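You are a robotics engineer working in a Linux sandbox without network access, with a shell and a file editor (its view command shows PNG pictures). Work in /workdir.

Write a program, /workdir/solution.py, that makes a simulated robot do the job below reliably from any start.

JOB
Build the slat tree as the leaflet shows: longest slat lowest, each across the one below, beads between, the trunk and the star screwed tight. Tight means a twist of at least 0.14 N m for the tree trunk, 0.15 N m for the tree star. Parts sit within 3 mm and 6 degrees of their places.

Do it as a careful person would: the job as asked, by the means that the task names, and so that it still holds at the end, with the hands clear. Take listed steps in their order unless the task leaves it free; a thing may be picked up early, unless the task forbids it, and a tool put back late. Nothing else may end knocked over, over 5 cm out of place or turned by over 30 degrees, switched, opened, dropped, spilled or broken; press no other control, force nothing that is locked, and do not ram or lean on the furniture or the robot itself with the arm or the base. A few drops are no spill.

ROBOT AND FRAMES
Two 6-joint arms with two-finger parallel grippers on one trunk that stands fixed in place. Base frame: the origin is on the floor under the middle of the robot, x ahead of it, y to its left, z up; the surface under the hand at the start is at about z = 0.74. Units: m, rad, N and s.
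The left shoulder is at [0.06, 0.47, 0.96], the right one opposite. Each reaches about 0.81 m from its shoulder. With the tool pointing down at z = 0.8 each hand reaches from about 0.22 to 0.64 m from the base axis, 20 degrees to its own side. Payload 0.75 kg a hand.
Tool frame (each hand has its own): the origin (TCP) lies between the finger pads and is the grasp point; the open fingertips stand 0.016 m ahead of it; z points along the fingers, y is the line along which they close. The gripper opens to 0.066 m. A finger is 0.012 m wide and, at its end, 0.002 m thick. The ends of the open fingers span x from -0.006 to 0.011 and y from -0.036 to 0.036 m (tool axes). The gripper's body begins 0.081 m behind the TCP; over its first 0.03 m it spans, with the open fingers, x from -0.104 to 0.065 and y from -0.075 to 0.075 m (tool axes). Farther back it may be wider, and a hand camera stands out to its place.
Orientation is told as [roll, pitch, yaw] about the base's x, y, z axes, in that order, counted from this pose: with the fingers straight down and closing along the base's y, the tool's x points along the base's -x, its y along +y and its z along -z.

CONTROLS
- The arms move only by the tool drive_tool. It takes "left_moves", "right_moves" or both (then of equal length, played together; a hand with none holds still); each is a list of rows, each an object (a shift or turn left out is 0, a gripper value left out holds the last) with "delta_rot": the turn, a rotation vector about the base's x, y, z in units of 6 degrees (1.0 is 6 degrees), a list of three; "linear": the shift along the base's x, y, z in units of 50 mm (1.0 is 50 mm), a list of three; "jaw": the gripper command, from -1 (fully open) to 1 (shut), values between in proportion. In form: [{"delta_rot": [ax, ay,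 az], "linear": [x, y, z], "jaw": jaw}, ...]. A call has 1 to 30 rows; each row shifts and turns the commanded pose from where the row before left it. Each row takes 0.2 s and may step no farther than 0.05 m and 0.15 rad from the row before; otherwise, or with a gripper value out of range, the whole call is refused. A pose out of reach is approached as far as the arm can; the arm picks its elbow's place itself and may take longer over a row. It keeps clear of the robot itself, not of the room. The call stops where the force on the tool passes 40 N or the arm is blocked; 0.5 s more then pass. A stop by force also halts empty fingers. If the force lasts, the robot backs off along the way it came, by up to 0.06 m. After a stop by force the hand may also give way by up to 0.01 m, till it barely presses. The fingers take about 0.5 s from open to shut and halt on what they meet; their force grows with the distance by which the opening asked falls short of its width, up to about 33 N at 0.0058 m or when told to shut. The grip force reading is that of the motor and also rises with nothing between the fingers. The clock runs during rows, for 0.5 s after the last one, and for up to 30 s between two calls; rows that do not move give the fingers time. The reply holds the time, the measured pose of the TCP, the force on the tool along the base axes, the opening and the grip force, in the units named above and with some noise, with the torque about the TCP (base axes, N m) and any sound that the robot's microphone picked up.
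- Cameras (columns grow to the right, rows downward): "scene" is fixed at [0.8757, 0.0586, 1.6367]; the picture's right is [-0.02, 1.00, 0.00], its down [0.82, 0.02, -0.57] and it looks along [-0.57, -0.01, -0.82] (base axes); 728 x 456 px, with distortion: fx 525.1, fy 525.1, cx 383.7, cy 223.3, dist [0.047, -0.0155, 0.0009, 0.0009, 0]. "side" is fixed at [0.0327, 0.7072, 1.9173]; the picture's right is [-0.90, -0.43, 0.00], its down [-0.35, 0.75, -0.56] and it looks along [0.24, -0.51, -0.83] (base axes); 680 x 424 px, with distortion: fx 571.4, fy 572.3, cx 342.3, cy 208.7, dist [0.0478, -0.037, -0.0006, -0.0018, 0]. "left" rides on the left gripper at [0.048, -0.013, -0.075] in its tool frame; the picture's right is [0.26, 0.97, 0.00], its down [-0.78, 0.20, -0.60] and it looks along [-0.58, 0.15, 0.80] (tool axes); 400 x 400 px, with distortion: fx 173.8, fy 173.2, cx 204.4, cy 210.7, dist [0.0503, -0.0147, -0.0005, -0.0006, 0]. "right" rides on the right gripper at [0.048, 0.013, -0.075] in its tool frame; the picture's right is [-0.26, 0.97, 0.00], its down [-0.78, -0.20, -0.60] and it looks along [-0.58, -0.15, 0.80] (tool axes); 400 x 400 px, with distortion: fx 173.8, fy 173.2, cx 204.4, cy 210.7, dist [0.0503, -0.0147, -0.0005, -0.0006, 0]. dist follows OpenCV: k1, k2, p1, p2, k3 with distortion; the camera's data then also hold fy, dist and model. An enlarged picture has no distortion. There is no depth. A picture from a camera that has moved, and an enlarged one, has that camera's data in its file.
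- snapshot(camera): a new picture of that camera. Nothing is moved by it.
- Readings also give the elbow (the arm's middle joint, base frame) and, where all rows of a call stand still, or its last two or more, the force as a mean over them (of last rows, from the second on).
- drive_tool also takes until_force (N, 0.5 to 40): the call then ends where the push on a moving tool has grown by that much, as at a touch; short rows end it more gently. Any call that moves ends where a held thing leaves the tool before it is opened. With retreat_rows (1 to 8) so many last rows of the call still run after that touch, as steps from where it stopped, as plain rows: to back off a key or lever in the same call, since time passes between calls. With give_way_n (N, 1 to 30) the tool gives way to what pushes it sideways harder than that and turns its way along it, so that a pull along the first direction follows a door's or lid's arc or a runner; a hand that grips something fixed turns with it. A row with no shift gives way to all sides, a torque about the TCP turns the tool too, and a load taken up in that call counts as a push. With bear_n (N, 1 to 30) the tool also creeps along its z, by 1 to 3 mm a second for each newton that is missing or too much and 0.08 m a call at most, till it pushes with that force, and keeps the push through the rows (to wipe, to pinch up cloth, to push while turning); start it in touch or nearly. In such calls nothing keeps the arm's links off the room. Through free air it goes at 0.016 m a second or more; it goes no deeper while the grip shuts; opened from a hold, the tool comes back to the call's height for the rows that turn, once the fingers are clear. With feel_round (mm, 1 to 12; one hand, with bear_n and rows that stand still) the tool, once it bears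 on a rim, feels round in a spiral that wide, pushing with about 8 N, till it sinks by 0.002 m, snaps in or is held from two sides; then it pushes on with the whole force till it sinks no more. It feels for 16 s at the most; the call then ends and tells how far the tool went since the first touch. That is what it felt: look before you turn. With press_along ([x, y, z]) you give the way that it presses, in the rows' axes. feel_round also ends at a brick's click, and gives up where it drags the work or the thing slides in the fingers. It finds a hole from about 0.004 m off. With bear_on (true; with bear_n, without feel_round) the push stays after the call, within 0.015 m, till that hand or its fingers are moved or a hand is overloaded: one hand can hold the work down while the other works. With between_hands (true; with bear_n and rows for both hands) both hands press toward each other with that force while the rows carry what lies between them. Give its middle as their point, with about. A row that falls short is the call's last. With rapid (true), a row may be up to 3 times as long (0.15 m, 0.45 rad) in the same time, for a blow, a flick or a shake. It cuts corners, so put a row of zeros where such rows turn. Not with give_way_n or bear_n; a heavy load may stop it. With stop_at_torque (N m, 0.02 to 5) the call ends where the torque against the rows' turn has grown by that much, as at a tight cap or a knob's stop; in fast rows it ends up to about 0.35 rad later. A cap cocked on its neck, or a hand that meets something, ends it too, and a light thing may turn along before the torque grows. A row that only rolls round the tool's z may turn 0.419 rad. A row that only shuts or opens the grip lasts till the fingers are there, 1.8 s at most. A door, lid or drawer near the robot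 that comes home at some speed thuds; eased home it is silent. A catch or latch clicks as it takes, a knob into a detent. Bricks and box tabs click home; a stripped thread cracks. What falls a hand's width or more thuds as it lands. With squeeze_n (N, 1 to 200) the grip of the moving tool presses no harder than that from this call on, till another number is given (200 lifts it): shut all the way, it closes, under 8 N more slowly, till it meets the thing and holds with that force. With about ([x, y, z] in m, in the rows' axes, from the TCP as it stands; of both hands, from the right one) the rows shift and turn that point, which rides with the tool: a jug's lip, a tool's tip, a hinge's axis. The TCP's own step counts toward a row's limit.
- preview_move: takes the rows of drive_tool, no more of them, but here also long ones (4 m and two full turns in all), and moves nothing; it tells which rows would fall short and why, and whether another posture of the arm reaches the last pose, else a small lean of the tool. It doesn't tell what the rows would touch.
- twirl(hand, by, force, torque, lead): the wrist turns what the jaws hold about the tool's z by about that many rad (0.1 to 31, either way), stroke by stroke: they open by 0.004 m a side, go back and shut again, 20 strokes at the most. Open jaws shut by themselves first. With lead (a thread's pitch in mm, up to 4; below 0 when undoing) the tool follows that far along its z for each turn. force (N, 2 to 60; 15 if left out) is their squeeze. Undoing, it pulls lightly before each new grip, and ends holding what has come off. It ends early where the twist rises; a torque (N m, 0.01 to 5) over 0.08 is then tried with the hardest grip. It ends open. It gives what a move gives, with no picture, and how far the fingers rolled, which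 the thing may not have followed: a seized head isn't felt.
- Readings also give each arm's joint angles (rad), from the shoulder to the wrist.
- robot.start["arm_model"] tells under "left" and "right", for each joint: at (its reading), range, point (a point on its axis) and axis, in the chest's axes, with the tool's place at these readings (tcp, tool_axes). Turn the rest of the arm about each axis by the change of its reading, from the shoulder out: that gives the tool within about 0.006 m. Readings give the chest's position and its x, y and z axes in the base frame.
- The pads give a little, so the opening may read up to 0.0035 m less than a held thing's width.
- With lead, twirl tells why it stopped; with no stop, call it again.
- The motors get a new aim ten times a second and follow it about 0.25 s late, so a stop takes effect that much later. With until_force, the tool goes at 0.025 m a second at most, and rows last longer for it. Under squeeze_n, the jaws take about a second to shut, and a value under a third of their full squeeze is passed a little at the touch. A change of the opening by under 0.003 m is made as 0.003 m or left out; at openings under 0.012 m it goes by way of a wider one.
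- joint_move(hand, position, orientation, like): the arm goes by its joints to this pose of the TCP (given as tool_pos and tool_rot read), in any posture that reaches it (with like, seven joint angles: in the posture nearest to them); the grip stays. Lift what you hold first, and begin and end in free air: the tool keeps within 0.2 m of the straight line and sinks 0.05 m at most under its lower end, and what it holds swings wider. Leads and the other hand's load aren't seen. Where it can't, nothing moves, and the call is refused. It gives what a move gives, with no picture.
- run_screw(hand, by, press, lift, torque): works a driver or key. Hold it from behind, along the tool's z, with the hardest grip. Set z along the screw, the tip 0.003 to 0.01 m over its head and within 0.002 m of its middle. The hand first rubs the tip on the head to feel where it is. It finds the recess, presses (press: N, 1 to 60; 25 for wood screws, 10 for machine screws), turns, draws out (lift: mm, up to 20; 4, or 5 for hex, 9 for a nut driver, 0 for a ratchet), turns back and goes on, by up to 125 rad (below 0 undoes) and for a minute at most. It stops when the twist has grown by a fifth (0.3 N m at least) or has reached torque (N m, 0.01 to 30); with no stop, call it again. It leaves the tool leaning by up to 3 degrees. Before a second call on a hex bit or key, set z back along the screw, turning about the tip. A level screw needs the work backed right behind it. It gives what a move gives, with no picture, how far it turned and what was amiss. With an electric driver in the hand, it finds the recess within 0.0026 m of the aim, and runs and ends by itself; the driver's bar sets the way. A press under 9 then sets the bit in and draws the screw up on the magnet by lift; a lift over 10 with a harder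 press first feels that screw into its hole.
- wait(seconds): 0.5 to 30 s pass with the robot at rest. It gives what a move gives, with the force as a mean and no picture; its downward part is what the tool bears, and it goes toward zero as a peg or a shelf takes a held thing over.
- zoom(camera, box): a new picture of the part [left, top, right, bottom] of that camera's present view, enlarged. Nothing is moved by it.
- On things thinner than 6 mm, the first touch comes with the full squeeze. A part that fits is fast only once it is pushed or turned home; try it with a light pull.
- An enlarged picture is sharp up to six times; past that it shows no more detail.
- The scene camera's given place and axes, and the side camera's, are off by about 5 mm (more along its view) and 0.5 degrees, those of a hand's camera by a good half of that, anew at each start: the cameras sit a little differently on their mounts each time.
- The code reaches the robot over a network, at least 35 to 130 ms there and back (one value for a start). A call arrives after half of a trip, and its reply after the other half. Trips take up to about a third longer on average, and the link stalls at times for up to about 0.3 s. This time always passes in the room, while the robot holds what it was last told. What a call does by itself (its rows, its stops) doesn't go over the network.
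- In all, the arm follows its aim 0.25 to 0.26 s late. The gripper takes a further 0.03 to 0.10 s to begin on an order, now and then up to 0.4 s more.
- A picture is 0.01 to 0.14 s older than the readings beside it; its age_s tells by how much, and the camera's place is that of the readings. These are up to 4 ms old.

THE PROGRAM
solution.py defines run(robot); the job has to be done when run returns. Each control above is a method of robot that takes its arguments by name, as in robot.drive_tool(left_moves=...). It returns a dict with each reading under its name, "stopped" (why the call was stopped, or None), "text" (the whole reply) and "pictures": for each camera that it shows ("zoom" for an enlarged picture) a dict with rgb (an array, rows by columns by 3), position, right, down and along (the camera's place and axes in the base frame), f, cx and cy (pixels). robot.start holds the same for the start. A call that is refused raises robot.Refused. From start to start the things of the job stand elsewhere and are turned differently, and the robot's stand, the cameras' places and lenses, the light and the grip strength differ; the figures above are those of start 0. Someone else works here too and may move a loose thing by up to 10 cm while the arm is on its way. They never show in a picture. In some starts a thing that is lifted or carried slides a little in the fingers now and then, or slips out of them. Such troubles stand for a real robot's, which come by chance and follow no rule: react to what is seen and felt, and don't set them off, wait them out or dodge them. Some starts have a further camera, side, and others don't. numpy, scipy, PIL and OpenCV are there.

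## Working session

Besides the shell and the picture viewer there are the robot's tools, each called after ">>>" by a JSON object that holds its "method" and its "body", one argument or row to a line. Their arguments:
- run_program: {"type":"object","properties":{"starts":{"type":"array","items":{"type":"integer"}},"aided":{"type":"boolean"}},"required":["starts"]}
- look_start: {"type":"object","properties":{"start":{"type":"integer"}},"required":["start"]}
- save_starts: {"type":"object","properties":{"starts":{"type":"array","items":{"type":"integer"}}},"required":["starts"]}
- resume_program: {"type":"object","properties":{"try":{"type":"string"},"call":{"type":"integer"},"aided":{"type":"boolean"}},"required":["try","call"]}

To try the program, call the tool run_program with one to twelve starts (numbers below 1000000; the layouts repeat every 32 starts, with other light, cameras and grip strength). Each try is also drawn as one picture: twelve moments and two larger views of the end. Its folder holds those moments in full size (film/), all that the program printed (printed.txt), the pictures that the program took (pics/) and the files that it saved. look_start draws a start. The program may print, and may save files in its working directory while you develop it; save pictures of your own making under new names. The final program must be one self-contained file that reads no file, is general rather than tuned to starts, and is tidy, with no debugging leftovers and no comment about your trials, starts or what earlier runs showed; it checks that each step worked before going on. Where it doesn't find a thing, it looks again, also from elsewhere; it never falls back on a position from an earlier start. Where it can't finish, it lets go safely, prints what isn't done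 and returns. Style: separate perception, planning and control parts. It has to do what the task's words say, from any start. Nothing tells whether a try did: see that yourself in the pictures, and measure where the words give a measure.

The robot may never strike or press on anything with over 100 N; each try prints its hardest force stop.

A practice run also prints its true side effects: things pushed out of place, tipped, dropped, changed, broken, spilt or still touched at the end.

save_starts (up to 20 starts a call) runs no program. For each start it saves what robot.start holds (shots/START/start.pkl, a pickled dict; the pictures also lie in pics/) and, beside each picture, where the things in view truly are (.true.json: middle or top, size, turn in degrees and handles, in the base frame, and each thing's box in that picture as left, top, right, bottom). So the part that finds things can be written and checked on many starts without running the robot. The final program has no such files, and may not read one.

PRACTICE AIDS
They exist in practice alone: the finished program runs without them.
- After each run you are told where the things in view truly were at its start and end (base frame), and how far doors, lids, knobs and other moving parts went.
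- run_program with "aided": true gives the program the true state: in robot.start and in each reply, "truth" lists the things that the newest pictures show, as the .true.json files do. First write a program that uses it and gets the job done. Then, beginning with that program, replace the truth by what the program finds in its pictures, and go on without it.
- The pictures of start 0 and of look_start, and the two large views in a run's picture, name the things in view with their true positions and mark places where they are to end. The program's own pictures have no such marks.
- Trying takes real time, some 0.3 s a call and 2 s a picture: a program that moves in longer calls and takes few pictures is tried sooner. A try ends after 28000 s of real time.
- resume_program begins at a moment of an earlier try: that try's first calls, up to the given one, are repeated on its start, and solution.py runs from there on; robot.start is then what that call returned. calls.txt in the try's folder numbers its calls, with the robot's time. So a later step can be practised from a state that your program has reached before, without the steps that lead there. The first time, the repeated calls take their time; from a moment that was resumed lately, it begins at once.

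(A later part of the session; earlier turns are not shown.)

```bash
cd /workdir; cat src/60_job*
```

```text
# ======================================================================================
# The job
# ======================================================================================

LAYERS = [layer for length in SLAT_LENGTHS for layer in (('slat', length), ('bead', 0))][:-1]
STAR_DRAG = 1.0 * DEG       # the star takes the top slat along a little as it is screwed down
PATIENCE = 7                # setbacks in one step


class Job:
    """Takes whichever step is next by the state of the tree, so that a setback only means looking again."""

    def __init__(self, robot):
        self.robot, self.world = robot, Filter()
        self.hands = self.world.hands = [Hand(robot, self.world, name) for name in ('left', 'right')]
        self.left, self.right = self.hands
        self.scene = Scene(robot, self.world)
        self.planner = Planner(self.scene)
        self.skills = Skills(self.scene, self.planner)
        self.base = self.stance = None
        self.finished = set()       # parts that are placed or tight, and checks that are passed
        self.setbacks, self.squarings, self.troubled = Counter(), Counter(), False

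    def run(self):
        while self.steps_left() and self.setbacks[self.steps_left()[0][0]] < PATIENCE:
            name, step = self.steps_left()[0]
            self.troubled = not self.attempt(name, partial(self.recover, self.setbacks[name]) if self.troubled else step)
        any(self.attempt('clear the hands', self.clear_hands) for _ in range(3))
        left = [name for name, _ in self.steps_left()]
        print('Not done: ' + '; '.join(left) if left else 'The tree is built.')

    def attempt(self, name, step):
        try:
            step()
            return True
        except Exception as trouble:
            print(f'To {name}: {trouble}')
            self.setbacks[name] += 1
            return False

    def recover(self, setbacks):
        """Backs out, takes a load aside or, if that didn't help, lays it down, and looks again."""
        for hand in self.hands:
            hand.leave()
        for hand in self.hands:
            if hand.load():
                self.put_aside(hand, keep=setbacks % 3 != 2 and hand.load().credit > 0)
        self.look_again()

    # The state of the tree

    def riders(self, thing, *kinds):
        return [rider for rider in self.world.things if thing and rider.parent is thing and rider.kind in kinds]

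    @property
    def trunk(self):
        return next(iter(self.riders(self.base, 'trunk')), None)

    @property
    def stack(self):
        return sorted(self.riders(self.trunk, 'slat', 'bead'), key=lambda part: part.local[2, 3])

    @property
    def star(self):
        return next(iter(self.riders(self.trunk, 'star')), None)

    def tip(self):
        return self.trunk.above(TRUNK_HEIGHT)

    def seat(self):
        """The height on the trunk at which the next part comes to rest."""
        return self.stack[-1].local[2, 3] + HOLDS[self.stack[-1].kind][3] if self.stack else COLLAR_HEIGHT

    def slat_yaw(self, k):
        return heading(self.stack[0].pose()) + k // 2 * np.pi / 2 + STAR_DRAG * (k == len(LAYERS) - 1 and not self.star)

    def askew(self, k):
        return wrap(self.slat_yaw(k) - heading(self.stack[k].pose()), np.pi)

    def needs_squaring(self, k):
        """The more often a slat has been set, the more leeway it gets. Under the star it cannot be reached."""
        leeway = (2.4 + 0.5 * self.squarings[k]) * DEG
        return not self.star and not any(hand.load() for hand in self.hands) and self.squarings[k] < 7 and abs(self.askew(k)) > leeway

    def steps_left(self):
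        stack, done = self.stack, self.finished
        steps = [('look round', 'survey' in done, self.survey),
                 ('set the base within reach', self.base in done and self.base in self.world.things, self.place_base),
                 ('put the trunk on the base', self.trunk, self.set_trunk),
                 ('screw the trunk tight', self.trunk in done, self.screw_trunk)]
        for k, (kind, _) in enumerate(LAYERS):
            steps.append((f'thread {kind} {k // 2 + 1}', k < len(stack), self.add_layer))
            if kind == 'slat' and k:
                steps.append((f'set slat {k // 2 + 1} across', k < len(stack) and not self.needs_squaring(k), partial(self.square, k)))
        steps += [('check the slats', 'slats' in done or self.setbacks['check the slats'] > 2, self.check_slats),
                  ('put the star on', self.star, self.set_star),
                  ('screw the star tight', self.star in done, self.screw_star), ('check the tree', 'tree' in done, self.check_tree)]
        return [(name, step) for name, is_done, step in steps if not is_done]

    # Looking

    def park(self):
        for hand in self.hands:
            hand.leave()
        for hand in self.hands:
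            if not hand.load():
                self.skills.travel(hand, self.planner.parking(hand))

    def look_from_afar(self):
        views = {name: self.scene.snapshot(name) for name in self.scene.fixed}
        for view in views.values():
            self.scene.take_stock(view)
        for point in ((0.38, -0.17), (0.38, 0.17), (0.55, -0.1), (0.55, 0.2)):
            view = self.scene.close_up('scene', np.r_[point, TABLE_Z], 0.19)
            if view:
                self.scene.take_stock(view)
        self.scene.note_clutter(views['scene'])

    def look_from(self, hand, pose):
        q = hand.joints_for(pose)
        if strain(q) < np.inf and Space(self.scene, Body.of(hand), travelling=True).gaps(q).min() > 10 * MM:
            self.skills.travel(hand, pose)
            self.scene.take_stock(self.scene.snapshot(hand.name))

    def survey(self):
        for name in self.scene.fixed:
            self.scene.take_stock(View(self.scene.cameras[name], self.robot.start['pictures'][name]))
        self.park()
        self.look_from_afar()
        self.scene.release()
        for hand in self.hands:
            hand.grip(FULL_GAP)
            for pose in self.planner.viewpoints(hand):
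                self.look_from(hand, pose)
            self.park()
        self.finished.add('survey')

    def locate_tree(self):
        """Makes sure of the place and heading of what has been built so far."""
        base = self.base
        self.world.loosen(base, spread(1, 3))
        views = [view for view in (self.scene.close_up(name, base.above(0.1), 0.19) for name in self.scene.fixed) if view]
        if self.scene.measure(views, base)[base] < 1:
            if not any(self.scene.relocate(view, base, 0.12) for view in views) and self.trunk in self.finished:
                raise Setback('the tree is not to be seen')
        self.planner.work_spot = base.place()[:2]

    def inspect_top(self):
        """A loose trunk or star may have come off its pin, and a part that was lost may have gone over it."""
        for part in (self.star, self.trunk):
            if part and part not in self.finished:
                if self.scene.watch(self.scene.cameras, part.above(HOLDS[part.kind][3] / 2), 0.6 * HOLDS[part.kind][3], part)[part] < 0:
                    self.world.forget(part)
        if not self.trunk:
            kind, length, pin, height = 'trunk', 0, self.base, STUD_TOP - 8 * MM
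        elif len(self.stack) < len(LAYERS):
            kind, length, pin, height = *LAYERS[len(self.stack)], self.trunk, self.seat()
        else:
            kind, length, pin, height = 'star', 0, self.trunk, TRUNK_HEIGHT - 9 * MM
        if not self.star and not any(hand.load() for hand in self.hands) and pin in self.finished:
            options = [(frame((0, 0, height), turn_z(yaw)), ON_PIN, length) for yaw in (ANY_YAW[:12] if kind in SKEWS else [0])]
            views = [self.scene.close_up(name, pin.above(height + HOLDS[kind][3] / 2), 0.11) for name in self.scene.cameras]
            part = next(filter(None, (self.scene.adopt(view, kind, options, pin) for view in views if view)), None)
            if part and sum(self.scene.measure([view])[part] for view in views) < 1:      # from above, a lower slat can feign it
                self.world.forget(part)

    def look_again(self):
        self.park()
        if self.trunk:
            self.locate_tree()
        if self.base in self.world.things:
            self.inspect_top()
        self.look_from_afar()

    def find(self, kind, length=0):
        """The part of a kind that a hand holds, else the one that lies nearest to the work."""
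        def candidates():
            held = [hand.load() for hand in self.hands if hand.load() and hand.load().kind == kind]
            loose = [thing for thing in self.scene.loose(kind, length) if thing.credit > 0]
            spot = self.planner.work_spot
            return held or sorted(loose, key=lambda thing: (
                len(thing.witnesses) < 2, self.planner.tried[thing], norm(thing.place()[:2] - spot) if kind == 'bead' else 0))

        for hand in self.hands:
            for pose in self.planner.viewpoints(hand):
                if not candidates() and not hand.load():
                    self.look_from(hand, pose)
        if not candidates():
            raise Setback(f'no {kind} is to be seen')
        return candidates()[0]

    # Fetching

    def fetch(self, thing, target, hands):
        """Ends with the thing in a hand that can bring it to the target, if need be by way of the table."""
        for _ in range(3):
            if thing.parent is None:
                grasp = self.planner.grasp_for(thing, target, hands)
                self.planner.tried.update([thing, grasp and (thing, grasp.style)])
                if grasp is None:
                    self.draw_out(thing)
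                    raise Setback(f'the {thing.kind} was out of reach')
                self.skills.make_way(Body(grasp.hand, grasp.opening), grasp.approach(), np.r_[self.planner.work_spot, TABLE_Z])
                self.skills.pick(grasp)
            hand = next(hand for hand in self.hands if hand.load() is thing)
            if not target or (hand in hands and self.planner.lowering(hand, thing, thing.local, target)[0] < np.inf):
                return hand
            self.put_aside(hand, target, hands)
        raise Setback(f'no grasp of the {thing.kind} serves')

    def draw_out(self, thing):
        """Rakes a slat or a bead away from the deck, once the parts in its way are laid aside."""
        if thing.kind not in ('slat', 'bead') or thing.place()[0] > 0.25 or thing.credit < 2:
            return
        way = np.vstack([thing.balls() + np.r_[share * Rake.WAY, 0] for share in np.linspace(0, 1.2, 5)])
        self.scene.clutter = np.vstack([self.scene.clutter, way])
        for other in self.scene.all('slat') + self.scene.all('bead'):
            if other.parent is None and other.place()[0] > thing.place()[0] and clearances(other.balls(), way).min() < 5 * MM:
                self.put_aside(self.fetch(other, None, self.hands))
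        rake = self.planner.raking(thing)
        if rake:
            self.skills.make_way(Body(rake.hand, rake.opening), rake.approach(), np.r_[self.planner.work_spot, TABLE_Z])
            self.skills.draw(rake)

    def put_aside(self, hand, target=None, hands=(), keep=False):
        load = hand.load()
        place = self.planner.resting_place(hand, load, load.local, target, hands)
        if place is None and not keep:
            raise Setback(f'there is no place to lay the {load.kind} down')
        if place:
            (self.skills.carry_over if keep else self.skills.set_down)(hand, place)

    def hold_base(self, hand, stance=None):
        """Has a hand press on the base, in a given stance or in the best one."""
        if hand.way_out and stance in (None, self.stance):
            return self.skills.check_hold(hand, self.base)
        hand.leave()
        stances = [stance] if stance else [(hand, *option[1:]) for option in self.planner.presses(hand, self.base)]
        if not stances:
            raise Setback('there is no room to hold the base')
        self.stance = stances[0]
        self.skills.hold_down(hand, self.base, *self.stance[1:])

    # The leaflet's steps

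    def place_base(self):
        base = self.find('base')
        if base.parent is None:
            self.planner.choose_work_spot(base)
        for thing in self.planner.in_the_way():
            if base.parent:
                self.put_aside(self.fetch(base, None, self.hands))
            self.put_aside(self.fetch(thing, None, self.hands))
        spot = np.r_[self.planner.work_spot, TABLE_Z]
        if base.parent or norm(base.place() - spot) > 3 * MM:
            target = Target(spot.copy)
            self.skills.set_down(self.fetch(base, target, self.hands), target)
        self.base = base
        self.finished.add(base)

    def collar_plan(self):
        """A stance in which one hand holds the base, and the other hand's stroke on the collar."""
        stances = [(hand, *option[1:]) for hand in self.hands for option in self.planner.presses(hand, self.base)[:16:2]]
        for hand, yaw, lean in [self.stance] + stances:
            rivals = Body(hand, PRESS_GAP).balls(hand.joints_for(press_pose(self.base, yaw, lean)))
            stroke = self.planner.collar_stroke(hand.other(), self.base, self.trunk, rivals)
            if stroke:
                return (hand, yaw, lean), stroke
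        raise Setback("there is no room to reach the trunk's collar")

    def mount(self, part, pin, height):
        self.world.reset(part, frame((0, 0, height), turn_z(heading(part.pose()) - heading(pin.pose()))), pin, ON_PIN * (1, 1, 1, 1, 1, 0.3))

    def set_on(self, part, pin, height):
        """Lets a threaded part down on its pin. Held from above, it gets a first turn and stays in the fingers."""
        target = Target(lambda: pin.above(height), spared=self.world.family(self.base), upright=part.kind == 'star', screwed=True)
        hand = self.fetch(part, target, [self.right])
        if pin is self.base:
            self.hold_base(self.left)
        self.skills.thread(hand, target, pin, 2.5 * MM)
        self.hold_base(self.left)
        from_above = slant(part.local) < 8 * DEG
        self.mount(part, pin, part.place()[2] - pin.place()[2])
        hand.way_out = [shifted(hand.pose(), 55 * MM * UP)]
        if not from_above:
            hand.leave()
        elif part.kind == 'trunk':
            self.skills.spin(hand, 2.5)
        else:
            self.skills.stroke(hand, part, 2.5)

    def take_hold(self, grasp, period):
        """Has the fingers shut on a part that is to be turned, with the wrist wound back."""
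        self.hold_base(self.left)
        if grasp.hand.way_out:
            grasp.hand.opening = grasp.opening
            self.skills.regrip(grasp, self.base, period)
            self.skills.check_hold(self.left, self.base)
        else:
            self.skills.approach(grasp)
            if not grasp.hand.holds(grasp.width):
                raise Setback(f'the fingers missed the {grasp.thing.kind}')

    def set_trunk(self):
        self.set_on(self.find('trunk'), self.base, STUD_TOP)

    def screw_trunk(self):
        trunk, hand = self.trunk, self.right
        grasp = Grasp(hand, trunk, hand.azimuth(trunk.place()) + 2.5 - heading(trunk.pose()), 0)
        resisted = False
        for _ in range(10):
            self.world.loosen(trunk, spread(0.1, 0, 1))
            self.scene.watch([self.left.name], trunk.above(COLLAR_HEIGHT / 2), 40 * MM, self.base)
            if trunk.local[2, 3] < BASE_HEIGHT + (5 if resisted else 0.7) * MM:
                break
            self.take_hold(grasp, 5.1)
            grasp.opening, resisted = 18 * MM, self.skills.spin(hand, 2.55)
        hand.leave()
        stance, stroke = self.collar_plan()
        holder = stance[0]
        holder.other().leave()
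        self.hold_base(holder, stance)
        if not any(self.skills.wrench(holder.other(), self.base, *stroke) > 0.18 for _ in range(5)):
            raise Setback('the trunk is not tight yet')
        self.finished.add(trunk)
        holder.leave()

    def add_layer(self):
        k, seat = len(self.stack), self.seat()
        part = self.find(*LAYERS[k])
        if k == 0:
            yaws = self.planner.first_heading(self.left, self.base, part, self.tip()) + ANY_YAW[::6]
        else:
            yaws = self.slat_yaw(k) + ANY_YAW[::12] if part.kind == 'slat' else ANY_YAW
        target = Target(self.tip, yaws, TRUNK_HEIGHT - seat, self.world.family(self.base))
        hand = self.fetch(part, target, self.hands)
        self.skills.thread(hand, target, self.trunk, 5 * MM)
        self.mount(part, self.trunk, seat)
        try:
            hand.leave()
            self.world.loosen(self.base, spread(0.7))
            self.scene.watch([hand.other().name], part.place(), max(0.6 * part.length, 40 * MM), part)
            self.skills.sight(hand, part, part.place, 0)
        except Setback:
            self.world.forget(part)
            raise

    def square(self, k):
        """Sets a slat across the one below by shutting the fingers on it. What lies on it may turn along."""
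        slat = self.stack[k]
        self.measure_slats()
        if not self.needs_squaring(k):
            return
        self.squarings[k] += 1
        grasp = self.planner.squaring(slat, np.clip(self.askew(k), -10 * DEG, 10 * DEG), self.world.family(self.base))
        if grasp:
            self.skills.make_way(Body(grasp.hand, grasp.opening), grasp.approach(), self.tip())
            self.skills.approach(grasp)
            if grasp.hand.holds(grasp.width):
                turned = frame(axes=turn_z(wrap(heading(grasp.hand.pose()) - heading(slat.pose()), np.pi)))
                for part in self.stack[k:]:
                    part.local = part.local @ turned
            grasp.hand.leave()
            self.measure_slats()

    def measure_slats(self):
        self.world.loosen(self.base, spread(0.7))
        for slat in self.stack[::2]:
            self.world.loosen(slat, spread(0.2, 3))
        return self.scene.watch(self.scene.cameras, self.trunk.above(0.1), 0.13, self.base)

    def check_slats(self):
        verdicts = self.measure_slats()
        if any(verdicts[slat] < 0 for slat in self.stack[::2]):
            raise Setback('not all slats are to be seen in their places')
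        self.finished.add('slats')

    def set_star(self):
        self.set_on(self.find('star'), self.trunk, TRUNK_HEIGHT)

    def screw_star(self):
        star, hand = self.star, self.right
        grasp = min((Grasp(hand, star, yaw, 0) for yaw in (0, np.pi)), key=lambda grasp: abs(hand.joints_for(grasp.pose())[5] + 1.2))
        grasp.opening, grasp.hover = FULL_GAP, 52 * MM
        for _ in range(24):
            self.take_hold(grasp, np.pi)
            if self.skills.stroke(hand, star, 2.4):
                self.finished.add(star)
                return
        raise Setback('the star does not come tight')

    def check_tree(self):
        self.park()
        self.locate_tree()
        self.check_slats()
        if any(abs(self.askew(k)) > 6 * DEG for k in range(2, len(LAYERS), 2)):
            raise Setback('a slat is not square to the others')
        self.finished.add('tree')

    def clear_hands(self):
        for hand in self.hands:
            hand.leave()
            if hand.load():
                self.put_aside(hand)
        self.park()


def run(robot):
    Job(robot).run()
```

```bash
cd /workdir; cp -r src dev/src_bak6; cat src/54_skills.py src/50_control.py
```

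```text
# ======================================================================================
# Control, 2: skills, each guided and checked by the cameras
# ======================================================================================

IN_HAND = np.r_[np.array([1.0, 0.5, 1.0]) * MM, np.array([0.7, 2.0, 0.7]) * DEG]
HOLDING_DOWN = 24 * MM, -0.3
SQUEEZES = {'bead': 14}     # N; out of a hard grip a round bead would shoot far
TIGHT = 0.25        # N m as read, which leaves room for the wrist's friction


class Skills:
    def __init__(self, scene, planner):
        self.scene, self.world, self.planner = scene, scene.world, planner

    def travel(self, hand, pose):
        hand.leave()
        goal = hand.joints_for(pose)
        if np.abs(goal - hand.arm.read).max() > 0.03:
            routes = (Router(self.scene, hand, goal, room).route() for room in (TRAVEL_ROOM, 12 * MM, 7 * MM))
            stops = next(filter(None, routes), None)
            if stops is None:
                raise Setback(f'the {hand.name} hand has no free way')
            hand.swing(stops)

    def make_way(self, body, poses, point):
        """Sends the other hand out of the way of a body's poses, to where it sees the point; a loaded one only at need."""
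        hand, other = body.hand, body.hand.other()
        if not other.way_out:
            hand.leave()
            rivals = np.vstack([body.balls(q) for q in [hand.arm.read] + [hand.joints_for(pose) for pose in poses]])
            if not other.load() or clearances(Body.of(other).balls(other.arm.read), rivals).min() < 30 * MM:
                self.travel(other, self.planner.standby(other, point, rivals))

    def sight(self, hand, thing, point, radius=30 * MM):
        """Makes sure that a thing is where it is thought to be, by the hand's own camera if that can see it."""
        view = self.scene.snapshot(hand.name)
        verdicts = [self.scene.measure([view], thing)[thing]]
        if radius or verdicts[0] < 1:
            verdicts.append(self.scene.measure([self.scene.close_up(hand.name, point(), radius or 50 * MM)], thing)[thing])
        for name in [hand.other().name] + self.scene.fixed:
            if max(verdicts) < 1 and (min(verdicts) == 0 or thing.parent or len(self.world.family(thing)) > 1):
                verdicts.append(self.scene.watch([name], point(), max(radius, 0.6 * thing.length, 60 * MM), thing)[thing])
        if max(verdicts) < 1:
            thing.credit = 0
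            self.scene.take_stock(view)
            raise Setback(f'the {thing.kind} is not where it was')

    def approach(self, grasp):
        """Brings the open fingers round a thing."""
        hand, thing = grasp.hand, grasp.thing
        hand.leave()
        hand.grip(grasp.opening)
        self.travel(hand, grasp.pose(grasp.hover))
        self.sight(hand, thing, lambda: carry(grasp.pose(), (0, 0, PAD)), 30 * MM * (thing.kind in ('base', 'trunk') or thing.lying()))
        hand.way_out, hand.opening = [grasp.pose(grasp.hover)], grasp.opening
        hand.slide(grasp.pose(max(grasp.hover - 15 * MM, 20 * MM)), grasp.pose(20 * MM), step=6 * MM)
        self.sight(hand, thing, lambda: carry(grasp.pose(), (0, 0, PAD)), 0)
        for rise in (10 * MM, 4 * MM, 0):
            hand.sink(grasp.pose(rise))

    def pick(self, grasp):
        hand, thing = grasp.hand, grasp.thing
        self.approach(grasp)
        if not hand.holds(grasp.width, SQUEEZES.get(thing.kind, 200)):
            raise Setback(f'the fingers missed the {thing.kind}')
        error = hand.miss(grasp.pose(), (0, 0, PAD)) @ hand.pose()[:3, :3] * (1, 0, 1)
        self.world.reset(thing, shifted(grasp.grip, error), hand.tool, IN_HAND)
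        self.world.loosen(thing, np.array([0, 0, 0, 0.4, 0, 0.25]) * grasp.roll)      # the pads may hold it by its edges
        lifts = [shifted(hand.pose(), rise * MM * UP) for rise in (45, 30, 18)]
        space = Space(self.scene, Body.of(hand))
        hand.way_out = [next((pose for pose in lifts if space.gaps(hand.joints_for(pose)).min() > 12 * MM),
                             lifts[-1 if thing.kind == 'slat' else 0])]
        hand.leave()
        self.sight(hand, thing, thing.place, max(25 * MM, thing.length / 4, HOLDS[thing.kind][3] / 2))

    def draw(self, rake):
        hand, thing = rake.hand, rake.thing
        self.approach(rake)
        for _ in range(5):
            if hand.miss(rake.pose(), (0, 0, FINGERTIP))[2] < 6 * MM:       # else it has slid off
                hand.bear(6 * MM)
            hand.press(Rake.WAY / 5)
        thing.local = shifted(thing.local, Rake.WAY)
        self.world.loosen(thing, spread(8, 8))
        hand.way_out = [shifted(hand.pose(), 45 * MM * UP)]
        hand.leave()

    def carry_over(self, hand, target, aside=np.zeros(3)):
        """Brings a load over a target. Gives the tool's pose for each height, and the depth to be had."""
        load = hand.load()
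        _, yaw, depth = self.planner.lowering(hand, load, load.local, target, hand.arm.read)
        if yaw is None:
            raise Setback(f'the {load.kind} cannot be brought down as it is held')

        def goal(rise):
            return target.pose(yaw, rise) @ inverse(load.local)

        pose = shifted(goal(HOVER), goal(0)[:3, :3] @ aside * (1, 1, 0))
        if Space(self.scene, Body.of(hand)).cost([goal(HOVER), pose]) == np.inf:
            pose = goal(HOVER)
        self.make_way(Body.of(hand), [pose, goal(0), goal(-depth)], target.point())
        self.travel(hand, pose)
        self.world.loosen(load, SLID / 6)
        hand.way_out, hand.opening = [goal(HOVER)], np.clip(hand.gap + 15 * MM, HOLDS[load.kind][0], FULL_GAP)
        return goal, depth

    def set_down(self, hand, target):
        load = hand.load()
        for view in filter(None, self.scene.close_ups(self.scene.fixed, target.point(), 0.14)):
            self.scene.take_stock(view)
        goal, _ = self.carry_over(hand, target)
        self.scene.measure([self.scene.snapshot(hand.name)])
        hand.slide(goal(18 * MM), step=6 * MM)
        if load.kind in ('trunk', 'star'):      # these topple unless they are truly upright
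            self.scene.watch(self.scene.cameras, load.above(HOLDS[load.kind][3] / 2), 0.6 * HOLDS[load.kind][3])
            hand.slide(goal(12 * MM))
        for rise in (8 * MM, 2 * MM):
            hand.sink(goal(rise), load.local[:3, 3])
        if target.sunk(load) < -9 * MM:
            raise Setback(f'something lies under the {load.kind}')
        hand.press((target.sunk(load) - 3 * MM) * UP)
        self.world.reset(load, resting(load.place(), heading(load.pose())), None, spread(2, 3, 0.1, 0.05))
        hand.grip(hand.opening)
        hand.way_out = [shifted(hand.pose(), (HOLDS[load.kind][3] - HOLDS[load.kind][2] + HOVER) * UP)]
        hand.leave()
        self.sight(hand, load, load.place, 0)

    def line_up(self, hand, goal, target, base):
        """Comes down to just over a pin while all cameras compare it with the load's hole."""
        load, other = hand.load(), hand.other().name
        hand.slide(goal(HOVER), goal(20 * MM), step=6 * MM)
        hand.sink(goal(13 * MM), load.local[:3, 3])
        views = self.scene.close_ups([other] + self.scene.fixed, load.place(), max(0.55 * load.length, 30 * MM))
        if self.scene.measure(views + [self.scene.close_up(hand.name, target.point() + 13 * MM * UP, 30 * MM)], base)[load] < 1:
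            self.sight(hand, load, load.place, 0)
        hand.sink(goal(8 * MM), load.local[:3, 3])
        self.scene.watch([other], target.point() + 8 * MM * UP, 30 * MM)
        hand.sink(goal(4 * MM), load.local[:3, 3])
        for rise in (3.5 * MM, 3 * MM, 2 * MM):
            if norm(hand.miss(goal(0), load.local[:3, 3])[:2]) > 0.7 * MM:
                hand.nudge(hand.miss(goal(rise), load.local[:3, 3]))
        return norm(hand.miss(goal(0), load.local[:3, 3])[:2]) < 1.3 * MM

    def enter(self, hand, goal, target, base, entry):
        """Presses a load gently on its pin, and tells whether it is seen to be over it by the entry."""
        load = hand.load()
        for _ in range(12):
            if target.sunk(load) < entry + 2 * MM and hand.lag[2] > -11 * MM:
                astray = hand.miss(goal(0), load.local[:3, 3]) * (1, 1, 0) * (target.sunk(load) < entry and norm(hand.lag[:2]) < 2.5 * MM)
                hand.press(astray - max(0.5 * MM, 3.5 * MM - 1.5 * norm(astray)) * UP)
        self.world.loosen(load, SLID / 3)
        self.world.loosen(base, spread(0.5))
        verdicts = self.scene.watch([hand.name, hand.other().name], target.point(), max(0.45 * load.length, 30 * MM), base)
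        if verdicts[load] < 1:
            self.sight(hand, load, load.place, 0)
        return target.sunk(load) > entry and norm((load.place() - target.point())[:2]) < 8 * MM

    def thread(self, hand, target, pin, entry):
        """Lowers a load's hole over a pin, by the entry at least, and on as far as the hand has room."""
        load, base = hand.load(), pin.root()
        goal, depth = self.carry_over(hand, target, np.array([-15, 22 * hand.side, 0]) * MM)
        self.world.loosen(base, spread(0.5))
        self.sight(hand, pin, lambda: (target.point() + load.place()) / 2, 45 * MM)
        doubt = self.world.doubt(load, pin, target.point())
        for offset in np.array([0, 0, 0, 2.5, -2.5]) * MM:
            target.offset = offset * doubt
            if self.line_up(hand, goal, target, base) and self.enter(hand, goal, target, base, entry):
                break
            hand.ease()
        else:
            raise Setback(f'the {load.kind} does not go over its pin')
        while target.screwed and hand.lag[2] > -8 * MM and target.sunk(load) < 14 * MM:
            hand.press(-3 * MM * UP)
        while target.sunk(load) < depth - 3 * MM:
            before = target.sunk(load)
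            hand.press(hand.miss(goal(-min(depth - 1 * MM, before + 20 * MM)), load.local[:3, 3]))
            if target.sunk(load) < before + 3 * MM:
                break

    def hold_down(self, hand, base, yaw, lean):
        """Presses the base on the table so that it cannot turn."""
        self.make_way(Body(hand, PRESS_GAP), press_approach(base, yaw, lean), base.place())
        hand.leave()
        hand.grip(PRESS_GAP)
        self.travel(hand, press_approach(base, yaw, lean)[0])
        self.sight(hand, base, lambda: base.above(STUD_TOP))
        poses = press_approach(base, yaw, lean)
        hand.way_out, hand.opening = poses[1::-1], 0
        hand.slide(poses[1])
        for pose in poses[2:]:
            hand.sink(pose)
        hand.bear(*HOLDING_DOWN)
        self.world.loosen(base, spread(1))
        self.world.loosen(hand.tool, spread(1, 0.3, 1, 0.3))
        self.sight(hand, base, lambda: base.above(STUD_TOP))
        self.check_hold(hand, base)

    @staticmethod
    def check_hold(hand, base):
        tips = carry(hand.pose(), PRESSING_TIPS) - base.above(BASE_HEIGHT)
        if abs(tips[2]) > 6 * MM or not 18 * MM < norm(tips[:2]) < 42 * MM:
            raise Setback('the fingertips are not on the base')

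    @staticmethod
    def spin(hand, end):
        """Turns the trunk clockwise by its rod, up to a reading of the wrist. Tells whether it resisted.

        The thin rod then rolls out of the pads, as it would under a push.
        """
        hand.bear(0)
        start = hand.arm.read[5]
        for reading in np.linspace(start, end, 5)[1:]:
            if hand.roll(reading - hand.arm.read[5], 0.11, stop_at_torque=0.2) or hand.gap < 0.5 * ROD_RADIUS:
                return True
        return False

    @staticmethod
    def stroke(hand, star, end):
        """Presses on the star and turns it clockwise, up to a reading of the wrist. Tells whether it came tight."""
        before, tight = hand.arm.read[5], False
        for _ in range(4):
            if tight or hand.arm.read[5] > end - 0.15:
                break
            hand.bear(10 * MM)
            if hand.roll(end - hand.arm.read[5], 0.11, stop_at_torque=0.2) or hand.twist > 0.13:
                hand.other().bear(*HOLDING_DOWN)
                hand.bear(10 * MM)
                tight = any(hand.roll(0.04) or hand.twist >= TIGHT for _ in range(8))
        hand.ease()
        star.local = star.local @ frame(axes=turn_z(before - hand.arm.read[5]))
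        return tight

    def regrip(self, grasp, base, period):
        """Opens, winds the wrist back and shuts on the same part again.

        The hand doesn't follow small shifts of the part: staying put draws it back, following would walk the base away.
        """
        hand, part = grasp.hand, grasp.thing
        hand.grip(grasp.opening)
        self.world.loosen(base, spread(1.5, 3))
        self.world.loosen(part, spread(0.1, 3, 0.8, 0.3))
        self.scene.measure([self.scene.snapshot(hand.name)], base)
        if hand.arm.read[5] - period > -3:
            hand.roll(-period)
        self.sight(hand, part, part.place, 0)
        miss = part.above(carry(grasp.local, (0, 0, PAD))[2]) - carry(hand.pose(), (0, 0, PAD))
        miss[:2] *= max(0.0, 1 - 2.5 * MM / (norm(miss[:2]) + 1e-9))
        if norm(miss[:2]) > 0.7 * MM or abs(miss[2]) > 3 * MM:
            hand.nudge(miss)
        if not hand.holds(grasp.width):
            raise Setback(f'the fingers missed the {part.kind}')

    def wrench(self, hand, base, yaw, lean, sweep):
        """One stroke on the trunk's collar, taken from the side. Gives the greatest twist."""
        hand.leave()
        hand.grip(42 * MM)
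        self.travel(hand, collar_pose(base, yaw, lean, 0.07))
        self.sight(hand, base, lambda: base.above(BASE_HEIGHT + 20 * MM), 40 * MM)
        hand.way_out, hand.opening = [collar_pose(base, yaw, lean, 0.07)], 44 * MM
        hand.slide(collar_pose(base, yaw, lean, 0.022))
        hand.slide(collar_pose(base, yaw, lean), step=5 * MM)
        if not hand.holds(2 * COLLAR_RADIUS):
            raise Setback("the fingers missed the trunk's collar")
        twists = []
        for k in range(1, int(round(sweep / (6 * DEG))) + 1):
            hand.drive([{'delta_rot': [0, 0, -0.25]}] * 4 + [STILL] * 2)
            hand.way_out = [collar_pose(base, yaw - k * 6 * DEG, lean, 0.07)]
            twists.append(hand.twist)
        hand.leave()
        self.world.loosen(base, spread(2))
        return float(np.mean(twists[-3:]))


# ======================================================================================
# Control, 1: one arm
# ======================================================================================


class Setback(Exception):
    """Something didn't go as planned. The job looks again and repeats the step."""


def line(start, end, step):
    """Poses on the straight way between two, without the first, at most a step apart."""
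    shift, rotation = end[:3, 3] - start[:3, 3], turn_vector(end[:3, :3] @ start[:3, :3].T)
    count = int(max(1, np.ceil(norm(shift) / step), np.ceil(norm(rotation) / (4 * step))))
    return [frame(start[:3, 3] + k / count * shift, turn(k / count * rotation) @ start[:3, :3]) for k in range(1, count + 1)]


def row(start, end):
    return {'linear': ((end[:3, 3] - start[:3, 3]) / (50 * MM)).tolist(),
            'delta_rot': (turn_vector(end[:3, :3] @ start[:3, :3].T) / (6 * DEG)).tolist()}


STILL = {'linear': [0.0, 0.0, 0.0]}


class Hand(HandModel):
    """Moves one arm. A joint that turns back is first led across the dead band of its friction."""

    SAG = np.array([0, -15, -10, 0, 4, 0]) / 1000
    DRAG = np.array([2.2, 12, 9, 3.5, 5, 2]) / 1000

    def __init__(self, robot, world, name):
        super().__init__(world, name, robot.start)
        self.robot, self.sense = robot, np.zeros(6)
        self.aim = POINTING_DOWN        # the commanded axes
        self.lag = np.zeros(3)          # how far the command lies beyond what the tool presses on
        self.way_out, self.opening = [], FULL_GAP
        self.twist = self.push = 0.0

    def drive(self, rows, **options):
        """Plays rows. With a stop on torque, tells whether they ended there or twisted a part out of the fingers."""
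        for first in range(0, len(rows), 30):
            part = rows[first:first + 30]
            reply = self.robot.drive_tool(**{self.name + '_moves': part}, **options)
            for hand in self.world.hands:
                hand.take_reply(reply)
            self.twist, self.push = float(reply[self.name + '_ft_torque'][2]), float(reply[self.name + '_contact_force'][2])
            for step in part:
                self.aim = turn(6 * DEG * np.array(step.get('delta_rot', (0, 0, 0)))) @ self.aim
            for hand in self.world.hands if reply['stopped'] else ():       # a stop drops both hands' commands
                hand.sense, hand.aim, hand.lag = np.zeros(6), hand.reading[:3, :3], np.zeros(3)
            for hand in self.world.hands:
                load = hand.load()
                if load and hand.gap < 0.4 * HOLDS[load.kind][1]:
                    self.world.forget(load)
                    raise Setback(f'the {load.kind} slipped out of the {hand.name} hand')
            if reply['stopped'] and 'stop_at_torque' in options and ('torque' in reply['stopped'] or self.gap < 2 * MM):
                return True
            if reply['stopped']:
                raise Setback(f'the {self.name} hand was stopped: {reply["stopped"]}')
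        return False

    def command(self, q=None):
        """The pose that has to be commanded for the joints to rest at some readings, or where they are."""
        return self.chain.pose((self.arm.read if q is None else q) + self.SAG + self.DRAG * self.sense)

    def follow(self, path):
        """Takes the joints through a list of readings."""
        rows, last, command = [], self.arm.read, self.command()
        for q in path:
            self.sense, last = np.clip(self.sense + (q - last) / 0.0005, -1, 1), q
            for pose in line(command, self.command(q), 0.036):
                rows.append(row(command, pose))
                command = pose
        self.drive(rows + [STILL] * 2)

    def slide(self, *poses, step=10 * MM):
        ends = (self.pose(),) + poses
        self.follow([self.joints_for(pose) for a, b in zip(ends, poses) for pose in line(a, b, step)])

    def swing(self, stops):
        path = []
        for a, b in zip([self.arm.read] + stops, stops):
            count = int(np.ceil(np.abs((b - a) / [0.08, 0.08, 0.08, 0.12, 0.12, 0.12]).max())) + 2
            path += [a + (b - a) * (1 - np.cos(k / count * np.pi)) / 2 for k in range(1, count + 1)]
        self.follow(path)

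    def nudge(self, shift, step=2.5 * MM):
        """A short straight shift. Only the waist is led, since the other joints keep their sense."""
        across = level(self.arm.read[0] + np.pi / 2)
        sideways, lead = shift @ across, np.zeros(3)
        if abs(sideways) < 0.3 * MM:
            shift = shift - sideways * across
        else:
            lead = (np.sign(sideways) - self.sense[0]) * self.DRAG[0] * self.distance(self.tool.place()) * across
            self.sense[0] = np.sign(sideways)
        count, before = int(np.ceil(norm(shift) / step + 1e-6)), self.arm.read
        self.drive([row(np.eye(4), frame(shift / count + (k == 0) * lead)) for k in range(count)] + [STILL] * 2)
        moved = self.arm.read - before
        self.sense[1:] = np.where(np.abs(moved) > 0.004, np.sign(moved), self.sense)[1:]

    def miss(self, pose, point):
        """How far a point that rides with the tool is from where a pose of the tool would have it."""
        return carry(pose, point) - carry(self.pose(), point)

    def sink(self, pose, point=(0, 0, PAD)):
        """Nudges down to a pose, again where friction holds the arm short of its height, but not against a stop."""
        for _ in range(3):
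            if self.push < 16:
                self.nudge(self.miss(pose, point))
            if self.miss(pose, point)[2] > -1.5 * MM:
                break

    def press(self, shift):
        """Moves the command on against what the tool may touch; the soft joints make that a push."""
        before = self.tool.place()
        self.lag = self.lag + shift
        self.nudge(shift)
        self.lag = self.lag - (self.tool.place() - before)

    def bear(self, depth, slope=0.0):
        """Presses down, and by the slope forward, with the command about so far below the tool."""
        way = slope * unit(self.pose()[:3, 2] * (1, 1, 0)) - UP
        for _ in range(3):
            if abs(depth + self.lag[2]) > 3 * MM:
                self.press(min(depth + self.lag[2], 12 * MM) * way)

    def ease(self):
        lag, self.lag = self.lag, np.zeros(3)
        if norm(lag) > 2 * MM:
            self.nudge(-lag, 5 * MM)

    def grip(self, gap, **options):
        self.drive([{'jaw': float(np.clip(1 - 2 * gap / FULL_GAP, -1, 1))}], **options)

    def holds(self, width, squeeze=200):
        """Shuts the fingers and tells whether they met something of that width."""
        self.grip(0, squeeze_n=squeeze)
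        return max(width - 5 * MM, 0.4 * width) < self.gap < width + 2.5 * MM

    def roll(self, angle, step=0.4, **options):
        """Turns the last joint alone; positive is clockwise as the hand sees it."""
        if norm(turn_vector(self.aim @ self.reading[:3, :3].T)) > 5 * DEG:
            self.aim = self.command()[:3, :3]
        count, before = int(np.ceil(abs(angle) / step)), self.arm.read[5]
        stopped = self.drive([{'delta_rot': (self.aim[:, 2] * angle / count / (6 * DEG)).tolist()}] * count + [STILL], **options)
        self.way_out = [pose @ frame(axes=turn_z(self.arm.read[5] - before)) for pose in self.way_out]
        return stopped

    def leave(self):
        """Lets go of all but a load, and backs out into free air by the way noted on coming in."""
        self.ease()
        if self.way_out:
            if not self.load() and self.gap < self.opening - 3 * MM:
                self.grip(self.opening)
            way, self.way_out = self.way_out, []
            self.slide(*way)
```

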